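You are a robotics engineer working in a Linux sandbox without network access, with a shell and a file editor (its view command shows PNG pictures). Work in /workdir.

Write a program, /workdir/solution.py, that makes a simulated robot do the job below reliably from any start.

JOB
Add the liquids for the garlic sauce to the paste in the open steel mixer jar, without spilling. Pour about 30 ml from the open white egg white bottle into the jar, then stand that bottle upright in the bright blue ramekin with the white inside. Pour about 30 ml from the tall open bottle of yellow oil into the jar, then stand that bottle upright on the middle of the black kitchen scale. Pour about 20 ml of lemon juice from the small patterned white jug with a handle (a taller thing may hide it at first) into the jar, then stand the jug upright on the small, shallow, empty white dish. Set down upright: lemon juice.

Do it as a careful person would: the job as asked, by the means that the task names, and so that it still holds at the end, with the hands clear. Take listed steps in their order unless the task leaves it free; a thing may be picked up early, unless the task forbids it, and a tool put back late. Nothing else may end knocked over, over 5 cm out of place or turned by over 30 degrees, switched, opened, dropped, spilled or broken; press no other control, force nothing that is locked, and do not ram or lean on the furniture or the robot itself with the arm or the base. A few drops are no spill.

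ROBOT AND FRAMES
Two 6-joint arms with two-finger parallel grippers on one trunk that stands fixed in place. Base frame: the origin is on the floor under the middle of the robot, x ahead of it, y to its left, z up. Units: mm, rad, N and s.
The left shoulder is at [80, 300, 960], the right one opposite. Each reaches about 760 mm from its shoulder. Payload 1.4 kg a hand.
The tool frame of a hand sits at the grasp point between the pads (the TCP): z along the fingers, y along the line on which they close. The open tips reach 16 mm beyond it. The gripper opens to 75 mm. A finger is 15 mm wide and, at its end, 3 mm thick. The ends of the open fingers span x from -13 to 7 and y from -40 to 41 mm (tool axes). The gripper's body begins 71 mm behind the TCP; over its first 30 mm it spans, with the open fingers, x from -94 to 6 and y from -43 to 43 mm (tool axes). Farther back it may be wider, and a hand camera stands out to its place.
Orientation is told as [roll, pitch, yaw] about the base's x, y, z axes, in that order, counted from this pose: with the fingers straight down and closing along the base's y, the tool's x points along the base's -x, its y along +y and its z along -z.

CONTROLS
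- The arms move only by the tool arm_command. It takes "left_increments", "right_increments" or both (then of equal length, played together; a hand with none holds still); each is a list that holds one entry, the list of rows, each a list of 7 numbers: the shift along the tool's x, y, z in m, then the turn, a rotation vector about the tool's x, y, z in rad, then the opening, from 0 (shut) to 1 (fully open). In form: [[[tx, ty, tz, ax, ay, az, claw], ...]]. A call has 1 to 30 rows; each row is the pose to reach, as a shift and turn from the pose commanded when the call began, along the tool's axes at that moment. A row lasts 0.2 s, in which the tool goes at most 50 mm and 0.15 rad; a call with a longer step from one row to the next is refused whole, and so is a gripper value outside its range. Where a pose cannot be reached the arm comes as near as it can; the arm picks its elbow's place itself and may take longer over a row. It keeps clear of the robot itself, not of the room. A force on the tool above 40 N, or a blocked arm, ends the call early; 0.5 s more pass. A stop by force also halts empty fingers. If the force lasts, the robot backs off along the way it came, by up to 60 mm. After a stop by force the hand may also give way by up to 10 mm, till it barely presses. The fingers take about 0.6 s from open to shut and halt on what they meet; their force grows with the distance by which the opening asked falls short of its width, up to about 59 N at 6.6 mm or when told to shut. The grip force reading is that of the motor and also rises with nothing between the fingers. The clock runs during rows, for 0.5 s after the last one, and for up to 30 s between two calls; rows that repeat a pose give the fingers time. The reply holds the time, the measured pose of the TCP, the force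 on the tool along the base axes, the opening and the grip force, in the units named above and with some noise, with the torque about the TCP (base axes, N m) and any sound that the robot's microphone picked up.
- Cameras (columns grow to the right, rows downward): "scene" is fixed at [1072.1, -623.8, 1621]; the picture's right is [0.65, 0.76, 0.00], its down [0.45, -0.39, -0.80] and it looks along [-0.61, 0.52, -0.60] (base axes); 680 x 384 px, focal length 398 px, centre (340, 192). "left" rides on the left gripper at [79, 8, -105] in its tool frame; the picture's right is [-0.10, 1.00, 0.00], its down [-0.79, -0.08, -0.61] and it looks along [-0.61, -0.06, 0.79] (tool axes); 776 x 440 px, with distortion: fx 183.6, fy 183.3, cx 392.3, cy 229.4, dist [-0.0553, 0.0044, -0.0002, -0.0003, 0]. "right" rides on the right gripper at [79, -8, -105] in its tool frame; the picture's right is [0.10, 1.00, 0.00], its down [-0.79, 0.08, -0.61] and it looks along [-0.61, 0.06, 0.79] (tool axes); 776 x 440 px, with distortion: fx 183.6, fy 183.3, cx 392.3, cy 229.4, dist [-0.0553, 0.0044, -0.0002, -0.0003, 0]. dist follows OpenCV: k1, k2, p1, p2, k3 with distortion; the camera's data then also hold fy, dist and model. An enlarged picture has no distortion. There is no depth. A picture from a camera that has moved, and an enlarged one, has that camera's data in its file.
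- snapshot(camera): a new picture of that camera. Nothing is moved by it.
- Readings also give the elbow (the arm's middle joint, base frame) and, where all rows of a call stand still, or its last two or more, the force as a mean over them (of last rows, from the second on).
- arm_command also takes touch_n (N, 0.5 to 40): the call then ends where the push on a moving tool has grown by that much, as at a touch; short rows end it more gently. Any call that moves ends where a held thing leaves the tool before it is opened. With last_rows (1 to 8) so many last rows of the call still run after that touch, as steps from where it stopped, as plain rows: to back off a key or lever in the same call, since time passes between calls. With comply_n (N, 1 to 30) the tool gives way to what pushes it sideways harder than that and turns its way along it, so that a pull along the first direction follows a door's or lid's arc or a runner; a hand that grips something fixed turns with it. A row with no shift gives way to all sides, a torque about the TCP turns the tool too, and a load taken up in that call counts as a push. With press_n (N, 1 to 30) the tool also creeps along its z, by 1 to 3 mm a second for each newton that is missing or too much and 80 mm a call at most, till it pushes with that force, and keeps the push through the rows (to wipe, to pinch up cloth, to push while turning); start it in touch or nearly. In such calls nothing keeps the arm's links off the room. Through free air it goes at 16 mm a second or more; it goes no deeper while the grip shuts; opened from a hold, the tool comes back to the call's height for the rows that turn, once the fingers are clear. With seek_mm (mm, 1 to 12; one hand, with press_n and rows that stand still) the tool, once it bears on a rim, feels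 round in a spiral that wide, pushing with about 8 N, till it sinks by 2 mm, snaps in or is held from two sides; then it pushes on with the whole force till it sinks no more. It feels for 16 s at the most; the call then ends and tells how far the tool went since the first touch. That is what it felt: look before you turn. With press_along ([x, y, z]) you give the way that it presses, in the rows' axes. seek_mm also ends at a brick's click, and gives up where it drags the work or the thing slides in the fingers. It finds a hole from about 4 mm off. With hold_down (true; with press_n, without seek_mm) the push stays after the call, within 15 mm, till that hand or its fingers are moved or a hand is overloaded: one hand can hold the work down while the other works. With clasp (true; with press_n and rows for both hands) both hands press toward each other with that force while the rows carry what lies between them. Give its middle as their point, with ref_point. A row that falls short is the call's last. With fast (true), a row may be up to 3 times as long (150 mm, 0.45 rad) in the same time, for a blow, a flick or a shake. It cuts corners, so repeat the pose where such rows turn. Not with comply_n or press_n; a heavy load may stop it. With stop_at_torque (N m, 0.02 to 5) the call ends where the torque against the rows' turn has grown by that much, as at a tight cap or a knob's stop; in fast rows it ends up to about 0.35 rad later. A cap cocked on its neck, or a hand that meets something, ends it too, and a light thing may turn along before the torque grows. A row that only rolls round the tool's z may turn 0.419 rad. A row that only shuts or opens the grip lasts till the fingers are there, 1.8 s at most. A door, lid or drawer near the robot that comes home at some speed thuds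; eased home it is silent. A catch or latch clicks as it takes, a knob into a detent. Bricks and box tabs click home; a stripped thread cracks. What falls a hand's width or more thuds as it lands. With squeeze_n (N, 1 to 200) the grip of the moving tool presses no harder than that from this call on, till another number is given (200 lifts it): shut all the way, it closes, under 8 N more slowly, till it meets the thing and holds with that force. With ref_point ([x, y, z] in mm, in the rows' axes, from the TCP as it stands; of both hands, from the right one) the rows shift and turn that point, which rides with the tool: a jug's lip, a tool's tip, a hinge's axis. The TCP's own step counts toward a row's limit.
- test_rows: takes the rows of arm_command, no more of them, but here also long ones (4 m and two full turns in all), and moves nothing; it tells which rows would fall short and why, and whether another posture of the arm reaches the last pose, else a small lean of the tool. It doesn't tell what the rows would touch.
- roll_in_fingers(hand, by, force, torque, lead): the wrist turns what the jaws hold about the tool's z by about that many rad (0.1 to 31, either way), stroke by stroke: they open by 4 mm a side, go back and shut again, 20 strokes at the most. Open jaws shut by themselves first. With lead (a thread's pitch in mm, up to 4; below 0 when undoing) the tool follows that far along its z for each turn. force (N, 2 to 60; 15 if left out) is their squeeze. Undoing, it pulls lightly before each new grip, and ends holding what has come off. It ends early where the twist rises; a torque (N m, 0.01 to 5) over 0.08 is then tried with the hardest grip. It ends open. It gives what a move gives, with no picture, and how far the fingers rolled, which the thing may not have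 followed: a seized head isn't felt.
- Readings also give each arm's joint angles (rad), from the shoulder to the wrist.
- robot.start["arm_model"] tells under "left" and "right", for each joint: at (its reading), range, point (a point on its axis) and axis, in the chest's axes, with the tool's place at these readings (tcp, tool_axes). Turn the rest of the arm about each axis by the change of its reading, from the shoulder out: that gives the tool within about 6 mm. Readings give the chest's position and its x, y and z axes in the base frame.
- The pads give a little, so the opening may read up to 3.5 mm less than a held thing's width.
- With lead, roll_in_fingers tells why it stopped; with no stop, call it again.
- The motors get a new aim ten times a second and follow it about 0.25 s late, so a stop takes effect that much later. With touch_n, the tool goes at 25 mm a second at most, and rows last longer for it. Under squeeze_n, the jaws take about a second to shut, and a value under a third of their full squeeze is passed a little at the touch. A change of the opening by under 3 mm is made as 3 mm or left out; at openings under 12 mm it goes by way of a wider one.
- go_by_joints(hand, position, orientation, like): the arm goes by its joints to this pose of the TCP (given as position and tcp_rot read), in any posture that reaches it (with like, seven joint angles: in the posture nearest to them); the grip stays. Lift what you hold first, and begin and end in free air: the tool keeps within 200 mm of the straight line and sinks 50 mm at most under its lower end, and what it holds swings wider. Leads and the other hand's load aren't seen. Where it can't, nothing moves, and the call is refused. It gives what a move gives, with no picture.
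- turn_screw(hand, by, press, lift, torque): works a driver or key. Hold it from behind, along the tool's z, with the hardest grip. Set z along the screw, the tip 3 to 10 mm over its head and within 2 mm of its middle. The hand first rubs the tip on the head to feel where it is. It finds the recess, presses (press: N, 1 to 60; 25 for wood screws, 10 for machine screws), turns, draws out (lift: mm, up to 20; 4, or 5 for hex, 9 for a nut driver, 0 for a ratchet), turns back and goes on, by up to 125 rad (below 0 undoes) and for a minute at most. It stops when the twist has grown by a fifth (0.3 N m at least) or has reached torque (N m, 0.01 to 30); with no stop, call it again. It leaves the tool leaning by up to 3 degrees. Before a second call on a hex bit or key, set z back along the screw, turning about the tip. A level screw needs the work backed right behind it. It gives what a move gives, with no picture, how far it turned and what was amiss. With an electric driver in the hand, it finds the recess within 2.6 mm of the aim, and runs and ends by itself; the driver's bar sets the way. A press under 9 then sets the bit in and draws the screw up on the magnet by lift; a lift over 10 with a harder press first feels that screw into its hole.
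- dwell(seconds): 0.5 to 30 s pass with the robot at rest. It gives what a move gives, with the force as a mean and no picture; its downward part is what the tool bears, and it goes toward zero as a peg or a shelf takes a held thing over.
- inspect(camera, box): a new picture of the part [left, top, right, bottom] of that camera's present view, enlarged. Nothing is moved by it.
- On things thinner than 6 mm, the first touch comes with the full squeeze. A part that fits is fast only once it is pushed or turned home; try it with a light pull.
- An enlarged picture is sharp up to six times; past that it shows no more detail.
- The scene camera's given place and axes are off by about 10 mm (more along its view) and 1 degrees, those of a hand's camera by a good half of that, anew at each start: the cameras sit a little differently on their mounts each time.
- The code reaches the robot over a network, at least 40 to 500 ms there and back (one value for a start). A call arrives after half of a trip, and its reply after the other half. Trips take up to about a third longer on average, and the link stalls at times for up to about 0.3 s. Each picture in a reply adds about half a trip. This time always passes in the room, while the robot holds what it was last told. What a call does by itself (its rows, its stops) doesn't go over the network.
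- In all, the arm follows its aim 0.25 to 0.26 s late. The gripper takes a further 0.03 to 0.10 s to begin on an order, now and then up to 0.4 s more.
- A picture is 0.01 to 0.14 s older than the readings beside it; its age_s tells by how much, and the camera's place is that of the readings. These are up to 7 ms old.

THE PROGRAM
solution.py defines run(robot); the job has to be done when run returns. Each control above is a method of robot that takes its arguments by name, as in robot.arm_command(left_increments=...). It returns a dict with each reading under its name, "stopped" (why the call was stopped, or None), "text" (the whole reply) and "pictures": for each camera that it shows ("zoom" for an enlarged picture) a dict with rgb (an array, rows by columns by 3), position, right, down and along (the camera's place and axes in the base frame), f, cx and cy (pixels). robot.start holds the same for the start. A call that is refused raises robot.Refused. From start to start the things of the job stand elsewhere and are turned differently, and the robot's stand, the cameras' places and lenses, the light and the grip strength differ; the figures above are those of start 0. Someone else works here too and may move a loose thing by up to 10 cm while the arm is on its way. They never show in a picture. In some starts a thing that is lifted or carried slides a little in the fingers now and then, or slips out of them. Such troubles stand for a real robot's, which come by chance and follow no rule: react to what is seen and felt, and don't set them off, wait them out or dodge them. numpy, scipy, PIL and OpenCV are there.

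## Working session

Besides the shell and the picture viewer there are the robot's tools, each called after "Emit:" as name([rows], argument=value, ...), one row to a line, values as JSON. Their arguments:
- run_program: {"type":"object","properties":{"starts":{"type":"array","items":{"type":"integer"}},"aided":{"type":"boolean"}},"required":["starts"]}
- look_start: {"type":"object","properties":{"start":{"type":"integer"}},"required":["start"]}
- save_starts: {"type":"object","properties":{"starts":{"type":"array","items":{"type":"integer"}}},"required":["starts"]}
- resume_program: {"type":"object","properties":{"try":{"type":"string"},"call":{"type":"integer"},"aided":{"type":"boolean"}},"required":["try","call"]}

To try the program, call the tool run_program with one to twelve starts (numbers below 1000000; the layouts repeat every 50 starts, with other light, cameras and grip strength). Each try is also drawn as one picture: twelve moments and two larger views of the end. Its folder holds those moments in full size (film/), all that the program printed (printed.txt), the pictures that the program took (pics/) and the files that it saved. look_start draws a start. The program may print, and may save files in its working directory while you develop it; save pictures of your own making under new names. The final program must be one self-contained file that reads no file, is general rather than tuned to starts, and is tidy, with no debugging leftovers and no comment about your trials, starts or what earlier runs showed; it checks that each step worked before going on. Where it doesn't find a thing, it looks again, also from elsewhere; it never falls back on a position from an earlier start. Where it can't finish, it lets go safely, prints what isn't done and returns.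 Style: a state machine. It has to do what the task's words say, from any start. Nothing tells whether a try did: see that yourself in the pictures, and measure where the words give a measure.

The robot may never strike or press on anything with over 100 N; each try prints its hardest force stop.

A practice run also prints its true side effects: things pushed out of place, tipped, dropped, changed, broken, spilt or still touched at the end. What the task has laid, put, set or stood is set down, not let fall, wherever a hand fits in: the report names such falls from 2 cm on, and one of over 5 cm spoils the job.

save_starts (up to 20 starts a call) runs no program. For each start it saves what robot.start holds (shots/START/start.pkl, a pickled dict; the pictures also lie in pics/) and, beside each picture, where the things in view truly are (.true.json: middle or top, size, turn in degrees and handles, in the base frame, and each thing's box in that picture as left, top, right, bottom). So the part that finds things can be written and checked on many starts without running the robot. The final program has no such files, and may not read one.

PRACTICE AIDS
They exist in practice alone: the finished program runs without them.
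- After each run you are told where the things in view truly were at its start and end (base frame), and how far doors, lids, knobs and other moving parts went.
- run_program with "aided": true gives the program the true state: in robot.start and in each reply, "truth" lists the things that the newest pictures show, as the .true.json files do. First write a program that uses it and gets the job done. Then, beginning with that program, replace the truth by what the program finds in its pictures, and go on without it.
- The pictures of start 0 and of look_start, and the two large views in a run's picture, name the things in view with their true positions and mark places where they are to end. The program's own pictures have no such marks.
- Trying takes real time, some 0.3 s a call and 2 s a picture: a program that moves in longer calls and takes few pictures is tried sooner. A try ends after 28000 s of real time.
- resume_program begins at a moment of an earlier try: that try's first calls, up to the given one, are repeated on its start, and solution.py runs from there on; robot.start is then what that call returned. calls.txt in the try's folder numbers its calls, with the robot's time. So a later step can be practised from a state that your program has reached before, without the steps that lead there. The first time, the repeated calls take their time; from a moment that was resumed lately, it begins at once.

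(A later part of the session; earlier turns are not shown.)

```bash
cd /workdir; ls; ls runs | tail -20; wc -l src/*.py
```

```text
cache
dev
pics
runs
shots
solution.py
src
src_ctx5
start0
019_start0
019_start1
019_start7
019_start9
020_start13
020_start3
020_start51
020_start57
021_start10
021_start2
021_start28
021_start5
022_start100
022_start2
022_start3
022_start6
023_start101
023_start11
023_start5
023_start53
  158 src/10_geometry.py
  140 src/20_shapes.py
   35 src/25_robot_shape.py
  240 src/30_vision.py
   90 src/35_search.py
  192 src/40_world.py
  163 src/50_rig.py
  286 src/60_plan.py
  160 src/70_pour.py
  459 src/80_job.py
 1923 total
```

```bash
cd /workdir; cat src/80_job.py
```

```text
# ---------------------------------------------------------------- the job

# The postures from which either hand looks over the counter; it rests in the first lookout.
RISEN = (-0.04, -0.14, 1.51, 1.39, 1.56, -0.04)
LOOKOUTS = [(-0.28, -0.04, 1.12, 1.43, 1.28, -0.40), (0.28, -0.59, 2.05, 0.37, 1.59, -1.48), (0.61, 0.33, 0.58, 1.45, 2.13, 0.49)]
OUTPOSTS = [(-0.17, 0.36, 1.11, 0.46, 1.13, -1.42), (0.28, 0.16, 1.45, 0.23, 1.62, 1.56), (-0.24, 0.62, 0.9, 0.28, 0.34, -1.76)]
SEARCH_ORDER = ('jar', 'oil', 'egg', 'ramekin', 'scale', 'dish', 'jug')
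PATIENCE = 14       # mishaps before the job is given up


def surroundings(middle, radius):
    return middle + np.vstack([circle(radius, z, radius) for z in (0, 150)])


def upright(T):
    return pose(rot(Z, azimuth(T[:3, 0])), T[:3, 3])


class Job:
    """A state machine: each state is a method that returns the next one. A state that fails leads to recover."""

    def __init__(self, robot):
        self.rig = Rig(robot)
        self.world, self.things = self.rig.world, self.rig.world.things
        self.first_view = self.rig.view(robot.start['pictures']['scene'], 'scene')
        self.errands = {name: ['pour', 'place'] for name in VESSELS}
        self.poured = dict.fromkeys(VESSELS, 0.0)
        self.mishaps, self.tilt, self.watched_from = 0, 0.0, []
        self.arm = self.rig.arms['left']
        self.thing = self.vessel = self.goal = None
        self.grip = self.origin = self.first_seen = self.stand = None
        self.way = self.watch = self.dose = None
        self.note = self.world.note  # dev

    def run(self):
        state = self.survey
        while state:
            self.enter(state)  # dev
            try:
                state = state()
            except Exception as trouble:    # whatever it is, a vessel must not stay tipped
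                self.trace()  # dev
                print('%s: %s' % (state.__name__.replace('_', ' '), trouble))
                self.mishaps += 1
                state = self.recover if self.mishaps < PATIENCE + 5 else None
        undone = ['%s the %s' % (step, VESSELS[name].label) for name, errand in self.errands.items() for step in errand]
        print('Not done: ' + ', '.join(undone) if undone else 'All three liquids are poured and their vessels stand in place.')

    def enter(self, state):  # dev
        pass  # dev

    def trace(self):  # dev
        pass  # dev

    def record(self, *what):  # dev
        pass  # dev

    @property
    def errand(self):
        return self.errands[self.thing.name]

    # ------------------------------------------------------------ looking

    def scene_view(self, middle, radius=170):
        self.first_view.pose = self.world.calibration.camera(self.first_view)
        return self.rig.enlarged(self.first_view, self.first_view.pixels(surroundings(middle, radius)))

    def scene_views(self):
        return [self.scene_view(np.array([560, y, COUNTER])) for y in (230, 0, -230)]

    def hand_views(self, arm, y):
        """A wide picture from a hand, and an enlarged one of the counter about this y."""
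        wide = self.rig.picture(arm.hand)
        self.world.calibration.take_bearings(wide)
        worktop = WORKTOP[12:-12:6, ::6].reshape(-1, 3)
        ahead = worktop[(np.abs(worktop[:, 1] - y) < 190) & wide.shows(worktop)]
        if not len(ahead):
            return [wide]
        middle = np.clip(np.median(wide.pixels(ahead), 0), [190, 108], wide.size - [191, 109])
        return [wide, self.rig.enlarged(wide, middle + [[-190, -108], [190, 108]])]

    def views_of(self, thing):
        return [self.scene_view(thing.pose[:3, 3])] + [self.rig.picture(hand) for hand in SIDE]

    def look_over(self):
        """Bring the places of the things that are still to be used up to date."""
        views = self.scene_views() + [self.rig.picture(hand) for hand in SIDE]
        finished = [self.things[name] for done, errand in self.errands.items() if not errand for name in (done, VESSELS[done].goal)]
        for thing in self.world.others(self.arm.held, *finished):
            self.world.stays(thing, views)

    def sight(self, thing, view=None, spread=NEARBY):
        """Take a standing thing's place from the working hand's camera. Fails if it has gone."""
        match = self.world.spot(thing, view or self.rig.picture(self.arm.hand), spread)
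        self.note('sight', thing.name, match.score, match.seen, difference(match.pose, thing.pose) / [1, 1, 1, DEG, DEG, DEG])
        if match.score > SURE and match.seen > 0.25:
            thing.pose = upright(match.pose)
            return match
        before = thing.pose
        if not self.world.stays(thing, self.views_of(thing)):
            if thing.pose is before:
                thing.pose = None
            raise Failed('the %s is not where it was' % thing.name)
        return None

    def sight_held(self, view=None):
        """Follow a slide of the vessel in the fingers, by what has changed in their camera since it was gripped."""
        arm, thing, view = self.arm, self.thing, view or self.rig.picture(self.arm.hand)
        self.world.screen([view], thing)
        expected, downhill = arm.tool @ self.first_seen, unit(arm.tool[2, 1] * arm.tool[:3, 1] - Z)
        still = fit(view, thing.shape, expected, 0.1 * IN_FINGERS, 4)
        slid = max((fit(view, thing.shape, shift(slide * downhill) @ expected, IN_FINGERS, 14) for slide in (0, 13, 26, 39)),
                   key=lambda match: match.score * match.seen)
        self.note('held', still.score, slid.score, slid.seen, difference(slid.pose, expected) / [1, 1, 1, DEG, DEG, DEG], arm.weight, arm.width)
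        if slid.seen > 0.5 and slid.score > max(0.45, still.score + 0.12):
            thing.pose = slid.pose @ inv(expected) @ thing.pose
            self.first_seen, arm.in_hand = inv(arm.tool) @ slid.pose, inv(arm.tool) @ thing.pose
            self.note('SLID', inv(arm.in_hand)[:3, 3])

    def hold_is_safe(self):
        tool = inv(self.arm.in_hand)
        return tool[2, 3] < self.vessel.highest_grip and np.hypot(*tool[:2, 3]) < 19

    def check_hold(self, view=None):
        self.sight_held(view)
        if not self.hold_is_safe():
            raise Failed('the %s has slid in the fingers' % self.vessel.label)

    # ------------------------------------------------------------ moving

    def space(self, arm, *but):
        return Space(self.rig, arm, but, arm.held, arm.in_hand, arm.width)

    def travel(self, arm, goal, toward=None):
        """Go round what stands in the way; near the end, look now and then whether the thing ahead is still there."""
        space = self.space(arm)
        if space.room(arm.tool[None])[0] < 4:
            steps = [shift(up * Z + draw * inward(arm, arm.tool)) @ arm.tool for up, draw in ((30, 0), (20, 25), (0, 35))]
            self.rig.move(arm, [max(steps, key=lambda T: space.room(T[None])[0])], SLOW)
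        route = space.route(arm.tool, goal)
        if route is None:
            raise Failed('no free way for the %s hand' % arm.hand)
        path = densely([arm.tool, *route])
        left = np.cumsum(np.linalg.norm(np.diff(path[::-1, :3, 3], axis=0), axis=1))[::-1]
        stops = [np.count_nonzero(left > rest) for rest in (180, 80) if toward and left[0] > rest + 40]
        for k, leg in enumerate(np.split(path[1:], stops)):
            if k:
                self.sight(toward)
            self.rig.move(arm, list(leg), STEADY if arm.held else BRISK)

    def rest(self, arm):
        if np.abs(arm.q - LOOKOUTS[0]).max() > 0.1:
            self.travel(arm, self.world.calibration.tool(arm.hand, LOOKOUTS[0]))

    def tip(self, tilt):
        start, self.tilt = min(self.tilt, lean(self.thing.pose) / DEG), max(tilt, self.tilt)
        self.rig.move(self.arm, self.way.tools(np.linspace(start, tilt, 2 + int(abs(tilt - start) / 12))[1:]))
        self.tilt = tilt

    def tip_by(self, step, pace):
        poses, self.tilt = self.way.tools([self.tilt, self.tilt + step]), self.tilt + step
        self.rig.nudge(self.arm, *poses, pace)

    def lower(self, rim):
        """Stand the held vessel down, past a rim of this height, and take its weight off the arm."""
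        rig, arm = self.rig, self.arm
        T = self.stand @ inv(arm.in_hand)
        rig.settle(arm, raised(T, rim + 6))
        rig.move(arm, [raised(T, 6)], SLOW)
        if arm.tool[2, 3] < T[2, 3] + 16:
            rig.settle(arm, raised(T, 6))
            self.note('over', difference(arm.tool, T) / [1, 1, 1, DEG, DEG, DEG])
            rig.move(arm, [T], SLOW)
            arm.bias = np.zeros(6)
            rig.move(arm, [raised(T, -3)], SLOW, 0.0)
        self.note('down', difference(arm.tool, T) / [1, 1, 1, DEG, DEG, DEG], arm.bias / DEG)
        if arm.tool[2, 3] > T[2, 3] + 11:
            arm.bias = np.zeros(6)
            rig.move(arm, [raised(arm.tool, 20)], SLOW, self.vessel.weight)
            raise Failed('the %s did not come down' % self.vessel.label)

    def let_go(self):
        """Open the fingers and draw them away from the vessel."""
        arm = self.arm
        arm.held, arm.weight, arm.bias = None, 0.0, np.zeros(6)
        self.rig.grip(arm, FULL_OPENING)
        space, T = self.space(arm, self.thing), arm.tool
        ways = [drawn_back(T, 70), raised(drawn_back(T, 60), 25), raised(drawn_back(T, 45), 45)]
        self.rig.move(arm, [max(ways, key=lambda way: min(space.room(between(T, way)[4:]).min(), 10))], STEADY)

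    # ------------------------------------------------------------ states: finding

    def survey(self):
        """Look over the counter from both hands, calibrate, and find the things."""
        arms, calibration = self.rig.arms.values(), self.world.calibration
        self.rig.move_all({arm: [raised(arm.tool, max(0, 990 - arm.tool[2, 3])), forward(arm.hand, RISEN)] for arm in arms})
        calibration.take_bearings(self.first_view)
        views = [self.first_view]
        for k, posture in enumerate(LOOKOUTS):
            self.rig.move_all({arm: arm.swing_to(posture) for arm in arms})
            views += [view for arm in arms for view in self.hand_views(arm, 130 * SIDE[arm.hand])]
            views += self.scene_views() if k == 0 else []
        self.rig.move_all({arm: arm.swing_to(LOOKOUTS[0]) for arm in arms})
        calibration.adjust(views, [])
        for name in SEARCH_ORDER:
            if self.world.find(self.things[name], views, blur=2 if len(self.world.others()) < 3 else 1):
                calibration.adjust(views, self.world.others())
        for thing in self.world.others():
            self.world.refine(thing, views)
        calibration.adjust(views, self.world.others())
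        return self.choose if len(self.world.others()) == len(self.things) else self.search

    def search(self):
        """Look from elsewhere for the things whose place is not known."""
        views = self.scene_views()
        for posture, arm in itertools.product(OUTPOSTS + LOOKOUTS, self.rig.arms.values()):
            missing = [self.things[name] for name in SEARCH_ORDER if self.things[name].pose is None]
            T = self.world.calibration.tool(arm.hand, posture)
            if missing and not arm.held and self.space(arm).room(T[None])[0] > 15:
                self.travel(arm, T)
                views = views[:3] + views[3:][-6:] + self.hand_views(arm, 180 * SIDE[arm.hand])
                self.rest(arm)
                for thing in missing:
                    if self.world.find(thing, views, least=0.45):
                        self.world.refine(thing, views)
        if self.lacking():
            self.mishaps += PATIENCE // 3
            raise Failed('not found: ' + ', '.join(self.lacking()))
        return self.choose

    def lacking(self):
        """The things that the next errand needs and whose place is not known."""
        needed = next(([name, VESSELS[name].goal, 'jar'] for name, errand in self.errands.items() if errand), [])
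        return [name for name in needed if self.things[name].pose is None]

    def choose(self):
        """Go on with the vessel in hand, or take up the next errand."""
        name = next((name for name, errand in self.errands.items() if errand), None)
        if name is None or self.mishaps > PATIENCE:
            return self.put_back if self.arm.held else self.withdraw
        self.thing, self.vessel, self.goal = self.things[name], VESSELS[name], self.things[VESSELS[name].goal]
        if self.lacking():
            return self.search
        if self.arm.held:
            return self.carry_to_jar if 'pour' in self.errand else self.carry_to_goal
        return self.approach

    # ------------------------------------------------------------ states: picking up

    def approach(self):
        rig, thing = self.rig, self.thing
        for arm in rig.arms.values():
            self.rest(arm)
        self.look_over()
        side = thing.pose[1, 3] + self.goal.pose[1, 3]
        best = -np.inf, None, None
        for arm in sorted(rig.arms.values(), key=lambda arm: -side * SIDE[arm.hand]):
            if best[0] < -25:
                merit, *grip = best_grip(rig, arm, thing, self.errand)
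                best = max(best, (merit, arm, grip), key=lambda option: option[0])
        if best[1] is None:
            raise Failed('no way to grip the %s' % self.vessel.label)
        _, self.arm, self.grip = best
        self.note('grip', best[0], self.arm.hand, self.grip[0] / DEG, *self.grip[1:])
        self.travel(self.arm, drawn_back(grip_pose(thing, *self.grip), STANDOFF), thing)
        return self.reach_in

    def reach_in(self):
        """Bring the open fingers round the vessel. They turn the jug's handle out of their way as they go."""
        rig, arm, thing, bearing = self.rig, self.arm, self.thing, self.grip[0]
        self.sight(thing)
        rig.settle(arm, drawn_back(grip_pose(thing, *self.grip), 58), 3)
        self.sight(thing)
        T, space = grip_pose(thing, *self.grip), self.space(arm, thing)
        overshoot = next((far for far in np.arange(OVERSHOOT, 5, -6) if space.room((shift(polar(far, bearing)) @ T)[None])[0] > 5), 0)
        turned, push = pushed_handle(thing, bearing, overshoot)
        rig.move(arm, [T, shift(polar(overshoot, bearing)) @ T, T] if push else [T], SLOW)
        thing.pose = turned
        self.sight(thing)
        rig.settle(arm, grip_pose(thing, *self.grip))
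        return self.close

    def close(self):
        rig, arm, thing = self.rig, self.arm, self.thing
        rig.grip(arm, 0)
        self.note('closed', arm.width)
        if abs(arm.width - 2 * thing.shape.radius_at(self.grip[1])) > 4.5:
            raise Failed('the fingers did not close on the body of the %s' % self.vessel.label)
        view = rig.picture(arm.hand)
        self.sight(thing, view)
        self.origin, arm.in_hand = thing.pose, inv(arm.tool) @ thing.pose
        arm.in_hand[1, 3] = 0
        arm.held, thing.pose = thing, arm.tool @ arm.in_hand
        match = self.world.spot(thing, view, IN_FINGERS, 14)
        self.note('first', match.score, match.seen, difference(match.pose, thing.pose) / [1, 1, 1, DEG, DEG, DEG])
        self.first_seen = inv(arm.tool) @ match.pose if match.score > LIKELY else arm.in_hand
        return self.lift

    def lift(self):
        self.rig.move(self.arm, lift_off(self.arm, self.arm.tool, self.goal), SLOW, self.vessel.weight)
        self.check_hold()
        return self.choose

    # ------------------------------------------------------------ states: pouring

    def carry_to_jar(self):
        rig, arm, watcher, jar = self.rig, self.arm, self.rig.other(self.arm), self.things['jar']
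        self.rest(watcher)
        self.look_over()
        merit, self.way = best_pour(self.space(arm), jar)
        if merit < -45:
            self.mishaps += 1
            print('The %s has to be gripped anew to be poured.' % self.vessel.label)
            return self.put_back
        self.note('pour', merit, self.way.bearing / DEG, self.way.nearer, self.way.gap, 'aside', wrap(self.way.spin - azimuth(inv(arm.in_hand)[:3, 2])) / DEG)
        self.travel(arm, self.way.tool(0), jar)
        self.watched_from.append(watching_pose(rig, watcher, self.way, self.watched_from))
        self.travel(watcher, self.watched_from[-1])
        view = rig.picture(arm.hand)
        self.check_hold(view)
        self.sight(jar, view)
        return self.tip_over

    def tip_over(self):
        """Bring the lip over the jar, short of the tilt at which anything runs, and get the watching camera ready."""
        rig, arm, way, vessel, jar = self.rig, self.arm, self.way, self.vessel, self.things['jar']
        way.space = self.space(arm)
        self.tip(vessel.dry_tilt)
        self.check_hold()
        way.space = self.space(arm)
        self.tip(vessel.dry_tilt + 3)
        wide = rig.picture(rig.other(arm).hand)
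        match = self.world.spot(jar, wide)
        self.note('watch', match.score, match.seen, difference(match.pose, jar.pose) / [1, 1, 1, DEG, DEG, DEG])
        if match.score < SURE:
            self.sight(jar)
        self.watch = Watch(rig, way, wide, match.pose if match.score > LIKELY else jar.pose)
        self.dose = Dose(self.thing.shape, vessel, rig.time, lean(self.thing.pose) / DEG)
        self.record('ready')  # dev
        return self.pour

    def pour(self):
        """Tip a little further, measure the stream, and stop in time for what is still to run."""
        rig, dose, liquid = self.rig, self.dose, self.vessel.liquid
        wanted, before = liquid.dose - self.poured[self.thing.name], dose.history[-1][1]
        step = dose.tilt_for(min(liquid.pouring_head, wanted - dose.mean(dose.poured) + 0.8 * liquid.head)) - before
        self.tip_by(np.clip(step, 0, 3), CREEP)
        dose.history += [(rig.began + 0.25, before), (rig.time - 0.2, lean(self.thing.pose) / DEG)]
        flow, age = self.watch.flow()
        trip = min(0.4 * rig.pause, 0.6)
        dose.run_until(rig.time + trip - age)
        if flow is not None:
            dose.see(flow)
        elif dose.mean(dose.poured) < 4:
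            raise Failed('the stream would be hidden')
        self.record('shot', flow)  # dev
        coming = dose.mean(dose.flow) * (1.5 * trip + 0.5 + liquid.delay + 0.5 * (rig.pause + 0.7))
        if dose.mean(dose.poured) + coming > wanted or self.tilt > self.vessel.steepest:
            return self.tip_back
        return self.pour

    def tip_back(self):
        """Cut the stream off, let the last drops fall into the jar, and come upright."""
        rig, dose, name = self.rig, self.dose, self.thing.name
        if dose:
            self.dose = None
            self.tip_by(-10, BRISK)
            dose.history += [(rig.began + 0.25, dose.history[-1][1]), (rig.time - 0.2, lean(self.thing.pose) / DEG)]
            dose.run_until(rig.time + 1)
            self.poured[name] += dose.mean(dose.poured)
            self.record('back')  # dev
            rig.grip(self.arm, 0)
        self.tip(0)
        self.note('poured', self.poured[name])
        if self.poured[name] > 0.85 * self.vessel.liquid.dose:
            self.errand.remove('pour')
            self.watched_from.clear()
            return self.choose
        raise Failed('only about %.0f ml have run from the %s' % (self.poured[name], self.vessel.label))

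    # ------------------------------------------------------------ states: setting down

    def carry_to_goal(self):
        rig, arm, goal = self.rig, self.arm, self.goal
        self.rest(rig.other(arm))
        self.look_over()
        self.sight_held()
        merit, self.stand = best_placing(rig, arm, self.thing, arm.in_hand, goal)
        self.note('placing', merit)
        self.travel(arm, raised(self.stand, goal.shape.height + 14) @ inv(arm.in_hand), goal)
        return self.set_down

    def set_down(self):
        view = self.rig.picture(self.arm.hand)
        self.sight_held(view)
        self.sight(self.goal, view)
        self.stand = pose(self.stand[:3, :3], seat_of(self.goal))
        self.lower(self.goal.shape.height - SEATS[self.goal.name][2])
        return self.release

    def release(self):
        """Let go, and see that the vessel stands upright on its goal."""
        thing, goal = self.thing, self.goal
        thing.pose = self.stand
        self.let_go()
        view = self.rig.picture(self.arm.hand)
        match = self.sight(thing, view, IN_FINGERS)
        self.sight(goal, view)
        off = thing.pose[:3, 3] - seat_of(goal)
        self.note('seated', off, lean(match.pose) / DEG if match else None)
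        if np.hypot(*off[:2]) > 16 or off[2] > 12 or match and lean(match.pose) > 9 * DEG:
            raise Failed('the %s does not stand well on the %s' % (self.vessel.label, goal.name))
        if 'pour' not in self.errand:
            self.errand.remove('place')
        return self.choose

    def put_back(self):
        """Stand the held vessel down for the time being: where it was taken from if it is still there, else on its goal."""
        arm = self.arm
        self.stand = pose(upright(self.thing.pose)[:3, :3], self.origin[:3, 3])
        if np.linalg.norm(self.thing.pose[:2, 3] - self.origin[:2, 3]) > 45:
            if self.goal.pose is not None:
                return self.carry_to_goal
            self.stand = self.origin
            self.travel(arm, raised(self.stand, 25) @ inv(arm.in_hand))
        self.lower(0)
        self.thing.pose = self.stand
        self.let_go()
        return self.choose

    # ------------------------------------------------------------ states: mishaps and the end

    def recover(self):
        """Get the vessel upright, or the empty hand clear, before anything is tried again."""
        arm, thing = self.arm, self.thing
        if not self.world.others():
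            return self.survey if self.mishaps < 3 else None
        if arm.held and arm.width < thing.shape.radius:
            over_goal = self.goal.pose is not None and np.linalg.norm(thing.place[:2] - self.goal.place[:2]) < 40
            thing.pose = raised(standing(thing.place), over_goal * SEATS[self.goal.name][2])
            self.tilt, self.dose = 0.0, None
            self.let_go()
        elif arm.held:
            if self.tilt:
                return self.tip_back
            self.sight_held()
            return self.choose if self.hold_is_safe() else self.put_back
        elif thing and (thing.pose is None or np.linalg.norm(arm.tool[:2, 3] - thing.pose[:2, 3]) < 50):
            self.let_go()
        self.look_over()
        return self.choose

    def withdraw(self):
        for arm in self.rig.arms.values():
            self.rest(arm)


def run(robot):
    Job(robot).run()
```

```bash
cd /workdir; cat src/50_rig.py src/70_pour.py
```

```text
# ---------------------------------------------------------------- moving the arms and taking pictures

ROW_TIME = 0.2
JOINT_FRICTION = np.array([0.24, 0.28, 0.4, 0.42, 0.39, 0.3]) * DEG
JOINT_STIFFNESS = np.array([45, 45, 110, 10, 10, 11]) * 1000.0
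COMMAND_RANGE = JOINT_RANGE + [0.012, -0.012] + np.outer(np.arange(6) == 2, [FOREARM_BEND + 0.05, 0])
BRISK, STEADY, SLOW, CREEP = (200.0, 0.62), (140.0, 0.5), (50.0, 0.25), (50.0, 0.1)


class Failed(Exception):
    """A step did not work."""


def densely(poses):
    """A path through these poses in small steps."""
    legs = [between(A, B, 2 + int(np.abs(difference(B, A) * [1, 1, 1, 200, 200, 200]).max() / 15))
            for A, B in zip(poses, poses[1:])]
    return np.concatenate([legs[0][:1]] + [leg[1:] for leg in legs])


def timed(path, pace):
    """The poses along a path, one for each row, easing in and out."""
    steps = difference(path[1:], path[:-1])
    durations = np.maximum(*(np.linalg.norm(part, axis=1) / speed for part, speed in zip(np.hsplit(steps, 2), pace))) + 1e-6
    ends = np.cumsum(durations)
    count = math.ceil(ends[-1] / ROW_TIME)
    count += min(count - 1, 2)
    rates = np.minimum(np.minimum(np.arange(1, count + 1), np.arange(count, 0, -1)), 3)
    times = np.cumsum(rates) / rates.sum() * ends[-1]
    k = np.minimum(np.searchsorted(ends, times), len(steps) - 1)
    return nudged(path[k], steps[k] * (1 + (times - ends[k]) / durations[k])[:, None])


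class Arm:
    """One arm: its readings, what it holds, and what its soft joints need on top of a wanted posture."""

    def __init__(self, hand, calibration, readings):
        self.hand, self.calibration = hand, calibration
        self.read(readings)
        self.command, self.opening = forward(hand, self.q), FULL_OPENING
        self.last_way, self.bias = np.zeros(6), np.zeros(6)
        self.held, self.in_hand, self.weight = None, np.eye(4), 0.0

    def read(self, readings):
        self.q, self.width = joint_angles(readings, self.hand), readings[self.hand + '_gripper_width']

    @property
    def tool(self):
        return self.calibration.tool(self.hand, self.q)

    def joints(self, T):
        return self.calibration.joints(self.hand, T)

    def parts(self):
        return self.calibration.arm_parts(self.hand, self.q, self.width)

    def sag(self, q):
        """How far each joint gives under one newton at the middle of the held thing."""
        middle = apply(self.in_hand, [0, 0, 0.38 * self.held.shape.height]) if self.held else np.zeros(3)
        height = apply(forward(self.hand, q[..., None, :] + 1e-3 * np.r_[np.zeros((1, 6)), np.eye(6)]), middle)[..., 2]
        return (height[..., 1:] - height[..., :1]) / 1e-3 / JOINT_STIFFNESS

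    def commands(self, poses, weight):
        """The poses to command so that the tool goes through the given ones, its load changing to weight at the start."""
        q = self.joints(densely([self.tool, *poses]))[0]
        ways = [self.last_way]
        for step in np.diff(q, axis=0):
            ways.append(np.clip(ways[-1] + step / (0.1 * DEG), -1, 1))
        self.last_way, self.weight = ways[-1], weight
        wanted = np.clip(q + JOINT_FRICTION * ways + weight * self.sag(q) + self.bias, *COMMAND_RANGE.T)
        return np.concatenate([self.command[None], forward(self.hand, wanted)])

    def swing_to(self, q):
        """The poses on the way to a posture if each joint turns evenly."""
        return list(self.calibration.tool(self.hand, np.linspace(self.q, q, 12)[1:]))

    def learn(self):
        """Put down what the joints lack of their command to the load first, and the rest to a bias."""
        lack = inverse(self.hand, self.command)[0] - self.q - JOINT_FRICTION * self.last_way
        sag = self.sag(self.q)
        if self.weight > 0:
            self.weight = max(0.1, lack @ sag / (sag @ sag))
        self.bias = lack - self.weight * sag


class Rig:
    """The robot: moves, grips and pictures."""

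    def __init__(self, robot):
        self.robot, self.time = robot, robot.start['t']
        self.began = self.pause = 0.0
        self.world = World(robot.start)
        self.arms = {hand: Arm(hand, self.world.calibration, robot.start) for hand in SIDE}

    def other(self, arm):
        return next(other for other in self.arms.values() if other is not arm)

    def play(self, rows):
        """Command a list of poses for each of one or both arms."""
        length = max(map(len, rows.values()))
        for first in range(0, length, 30):
            call = {}
            for arm, poses in rows.items():
                poses = poses[np.minimum(np.arange(first, min(first + 30, length)), len(poses) - 1)]
                steps = inv(arm.command) @ poses
                claw = np.full(len(poses), arm.opening / FULL_OPENING)
                call[arm.hand + '_increments'] = [np.c_[steps[:, :3, 3] / 1000, turn_of(steps[:, :3, :3]), claw].tolist()]
                arm.command = poses[-1]
            before, duration = self.time, ROW_TIME * len(poses) + 0.5
            self.take(self.robot.arm_command(**call), rows)
            self.began, self.pause = self.time - duration, self.time - duration - before

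    def take(self, reply, moved):
        self.time = reply['t']
        for arm in self.arms.values():
            arm.read(reply)
            if arm.held:
                arm.held.pose = arm.tool @ arm.in_hand
        short = any(arm.hand + ' hand out of reach' in reply['text'] for arm in moved)
        if reply['stopped'] or short:
            for arm in moved:
                arm.command, arm.bias = forward(arm.hand, arm.q + arm.weight * arm.sag(arm.q)), np.zeros(6)
            raise Failed(reply['stopped'] or 'a pose was out of reach')

    def move(self, arm, poses, pace=STEADY, weight=None):
        self.move_all({arm: poses}, pace, weight)

    def move_all(self, paths, pace=BRISK, weight=None):
        self.play({arm: timed(arm.commands(poses, arm.weight if weight is None else weight), pace) for arm, poses in paths.items()})
        for arm in paths:
            arm.learn()

    def nudge(self, arm, start, goal, pace):
        """Move on by the step between two poses, leaving the allowances for load and friction as they are."""
        q = inverse(arm.hand, arm.command)[0] + arm.joints(goal)[0] - arm.joints(start)[0]
        self.play({arm: timed(np.array([arm.command, forward(arm.hand, np.clip(q, *COMMAND_RANGE.T))]), pace)})

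    def settle(self, arm, T, within=2.0):
        for _ in range(3):
            if np.linalg.norm(difference(arm.tool, T) * [1, 1, 1, 120, 120, 120]) < within:
                break
            self.move(arm, [T], SLOW)

    def grip(self, arm, opening):
        arm.opening = opening
        self.play({arm: np.array([arm.command] * 4)})

    def view(self, picture, camera):
        view = View(picture, camera, {hand: (arm.q, arm.width) for hand, arm in self.arms.items()})
        view.pose = self.world.calibration.camera(view)
        return view

    def picture(self, camera):
        return self.view(self.robot.snapshot(camera=camera)['pictures'][camera], camera)

    def enlarged(self, wide, pixels):
        """A new, enlarged picture of the part of a wide view that has these pixels."""
        low = np.clip(pixels.min(0), 0, wide.size - 20)
        high = np.clip(pixels.max(0), low + 19, wide.size - 1)
        reply = self.robot.inspect(camera=wide.camera, box=[*map(float, low), *map(float, high)])
        return self.view(reply['pictures']['zoom'], wide.camera)


# ---------------------------------------------------------------- measuring the dose

PITCH = 0.3     # mm for each pixel of the gauge
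GRAVITY = 9810.0


def thin(image):
    """What is narrow in a picture: steps and broad shades are taken out."""
    return image - median_filter(image, size=(1, 27))


class Gauge:
    """Measures the stream in enlarged pictures of the jar's mouth, against a picture taken before it ran."""

    def __init__(self, view, jar, lip, smear):
        self.view, self.lip, self.smear, self.side = view, lip, smear / PITCH, unit(np.cross(lip - view.eye, Z))
        rim = jar[:3, 3] + Z * SHAPES['jar'].height
        mouth, edge = (self.on_plane(rim + circle(radius, 0)) for radius in (62, 82))
        self.falls = np.arange(edge[:, 1].min(), edge[:, 1].max(), PITCH)
        self.corner = np.array([-120 * PITCH, self.falls[0]])
        self.cells = np.dstack(np.meshgrid(np.arange(240.0), np.arange(len(self.falls))))
        points = lip + (self.corner[0] + PITCH * self.cells[..., :1]) * self.side - self.falls[:, None, None] * Z
        self.pixels = view.pixels(points).astype(np.float32)
        self.free = ((self.pixels > 12) & (self.pixels < view.size - 13)).all(-1)
        self.mouth = self.covered([mouth], 0) & (np.abs(self.cells[..., 0] - 120) < 80)
        self.drift, self.sharp = np.zeros(2), 0.0
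        self.dry = remap(view.tones[..., 0], self.pixels)
        self.thin = thin(self.dry)

    def on_plane(self, points):
        """Where points show on the upright plane through the lip, as (to the side, down)."""
        normal, rays = np.cross(self.side, Z), points - self.view.eye
        met = self.view.eye - self.lip + rays * ((self.lip - self.view.eye) @ normal / (rays @ normal))[:, None]
        return np.c_[met @ self.side, -met[:, 2]]

    def covered(self, outlines, margin):
        mask = np.zeros(self.cells.shape[:2], np.uint8)
        for outline in outlines:
            hull = cv2.convexHull(np.clip((outline - self.corner) / PITCH, -5000, 5000).astype(np.int32))
            cv2.fillConvexPoly(mask, hull, 1)
            cv2.polylines(mask, [hull], True, 1, 1 + int(2 * margin / PITCH))
        return mask > 0

    def aligned(self, view):
        """A picture laid over the dry one, as the watching hand creeps."""
        def detail(image):
            return blurred(image, 2) - cv2.blur(image, (41, 41))

        dry = detail(self.dry)
        slopes = np.dstack(np.gradient(dry)[::-1])[self.free]
        for _ in range(5):
            latest = remap(view.tones[..., 0], remap(self.pixels, self.cells + self.drift))
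            error = (detail(latest) - dry)[self.free]
            weighted = slopes.T / (1 + (error / 0.03) ** 2)
            self.drift -= np.linalg.solve(weighted @ slopes + 1e-4 * np.eye(2), weighted @ error)
        if np.median(np.abs(error)) > 0.7 * np.median(np.abs(dry[self.free])):
            raise Failed('the jar no longer looks as it did')
        return latest

    def wet(self, latest, clear):
        """Where liquid falls. It is thin and sharp, unlike the reflections in the steel, and new in each picture."""
        change = thin(latest) - self.thin
        fine, coarse = (cv2.GaussianBlur(change, (0, 0), sigma, sigmaY=self.smear) for sigma in (0.7, 2.2))
        before, self.sharp = self.sharp, fine - coarse
        clue = np.abs(self.sharp) > max(0.048, 12 * np.median(np.abs(self.sharp[clear])))
        patches = cv2.connectedComponents(cv2.dilate(clue.astype(np.uint8), np.ones((7, 11), np.uint8)))[1]
        renewed, whole = (np.bincount(patches.ravel(), part.ravel() ** 2) for part in (self.sharp - before, self.sharp))
        wet = (np.abs(fine) > 0.35 * cv2.dilate(np.abs(fine), np.ones((5, 15), np.uint8))) & clear & (patches > 0)
        wet = wet & (renewed > 0.35 * whole)[patches]
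        return cv2.morphologyEx(wet.astype(np.uint8), cv2.MORPH_CLOSE, np.ones((1, 7), np.uint8))

    def flow(self, view, lip, parts):
        """The flow in ml/s, or None if the stream's way can't be seen. parts: what stands in the view."""
        self.free &= ~self.covered([self.on_plane(part) for part in parts], 8)
        clear = self.free & self.mouth
        rows = np.count_nonzero(clear[:, 100:140].all(1))
        self.rows = rows  # dev
        if rows < 25:
            return None
        wet = self.wet(self.aligned(view), clear)
        self.shown = None, wet  # dev
        count = np.cumsum(wet, 1, dtype=int)
        into_run = count - np.maximum.accumulate(count * (1 - wet), 1)
        sections = math.pi / 4 * PITCH ** 2 * ((2 * into_run - 1) * wet).sum(1)
        speeds = np.sqrt(2 * GRAVITY * np.maximum(self.falls + lip[2] - self.lip[2] + 5, 5))
        return float(sections @ speeds) / 1000 / (rows + 15)


class Watch:
    """The free hand's camera, trained on the jar's mouth. seen_at: where that camera has the jar."""

    def __init__(self, rig, way, wide, seen_at):
        self.rig, self.way, self.wide = rig, way, wide
        self.offset = seen_at[:3, 3] - way.jar.pose[:3, 3]
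        self.box = wide.pixels(seen_at[:3, 3] + circle(92, way.jar.shape.height))
        lip = way.lip_at(way.tool(way.vessel.steepest - 14)) + self.offset
        self.gauge = Gauge(rig.enlarged(wide, self.box), seen_at, lip, way.vessel.liquid.smear)

    def flow(self):
        """The flow in a new picture, if that shows it, and the picture's age."""
        arm, view = self.way.space.arm, self.rig.enlarged(self.wide, self.box)
        parts = [part + self.offset for part in arm.parts()[:5] + arm.held.parts()]
        self.last = view, parts  # dev
        return self.gauge.flow(view, self.way.lip_at(arm.tool) + self.offset, parts), view.age


def capacity(shape, vessel, tilts):
    """How many ml a vessel keeps at these tilts."""
    z = np.arange(3, shape.height, 0.5)
    radius = shape.radius_at(z) - vessel.wall
    edge = np.clip((vessel.lip[0] - 2.5 - np.outer(1 / np.tan(tilts * DEG), shape.height - z)) / radius, -1, 1)
    return (radius ** 2 * (np.arccos(edge) - edge * np.sqrt(1 - edge ** 2))).sum(1) * 0.5 / 1000


class Dose:
    """Reckons what has run out, weighing guesses at the filling, at the liquid's speed and at the gauge's scale."""

    def __init__(self, shape, vessel, time, tilt):
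        self.liquid, self.time = vessel.liquid, time
        self.tilts = np.arange(100, 30, -0.25)
        self.keeps = capacity(shape, vessel, self.tilts)
        filling, speed, scale = np.ix_(np.linspace(-3.5, 3.5, 700), np.linspace(-2, 2, 7), np.linspace(-2, 2, 9))
        self.filling = self.liquid.filling * (1 + 0.2 * filling)
        self.speed, self.scale = np.exp(0.3 * speed), self.liquid.shown * np.exp(0.25 * scale)
        self.belief = -0.5 * (filling ** 2 + speed ** 2 + scale ** 2)
        self.poured = self.flow = 0 * self.filling * self.speed
        self.history = [(time, tilt)]

    def run_until(self, time):
        times = np.linspace(self.time, time, 2 + int((time - self.time) / 0.1))
        for tilt in np.interp(times[1:] - self.liquid.delay, *np.array(self.history).T):
            over = np.maximum(self.filling - self.poured - np.interp(-tilt, -self.tilts, self.keeps), 0)
            self.flow = np.minimum(self.speed * (over / self.liquid.head) ** self.liquid.power, 4 * over)
            self.poured = self.poured + self.flow * (times[1] - times[0])
        self.time = time

    def see(self, flow):
        """Weigh in a measured flow. Drops may be missed, and now and then something else is taken for one."""
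        noticed = 0.02 + 0.88 * (1 - np.exp(-self.scale * self.flow / 0.35))
        if flow < 0.02:
            self.belief = self.belief + np.log(1 - noticed)
        else:
            error = np.log((flow + 0.15) / (self.scale * self.flow + 0.15)) / 0.55
            self.belief = self.belief + np.log(noticed) - 3 * np.log1p(error ** 2 / 5)

    def weights(self):
        weights = np.exp(self.belief - self.belief.max()).sum(2, keepdims=True)
        return weights / weights.sum()

    def mean(self, values):
        return float((self.weights() * values).sum())

    def tilt_for(self, over):
        """The tilt at which this many ml stand over the lip, if the vessel is as full as it well may be."""
        left = (self.filling - self.poured).ravel()
        order = np.argsort(left)
        most = np.interp(0.95, np.cumsum(self.weights().ravel()[order]), left[order])
        return np.interp(most - over, self.keeps, self.tilts)
```

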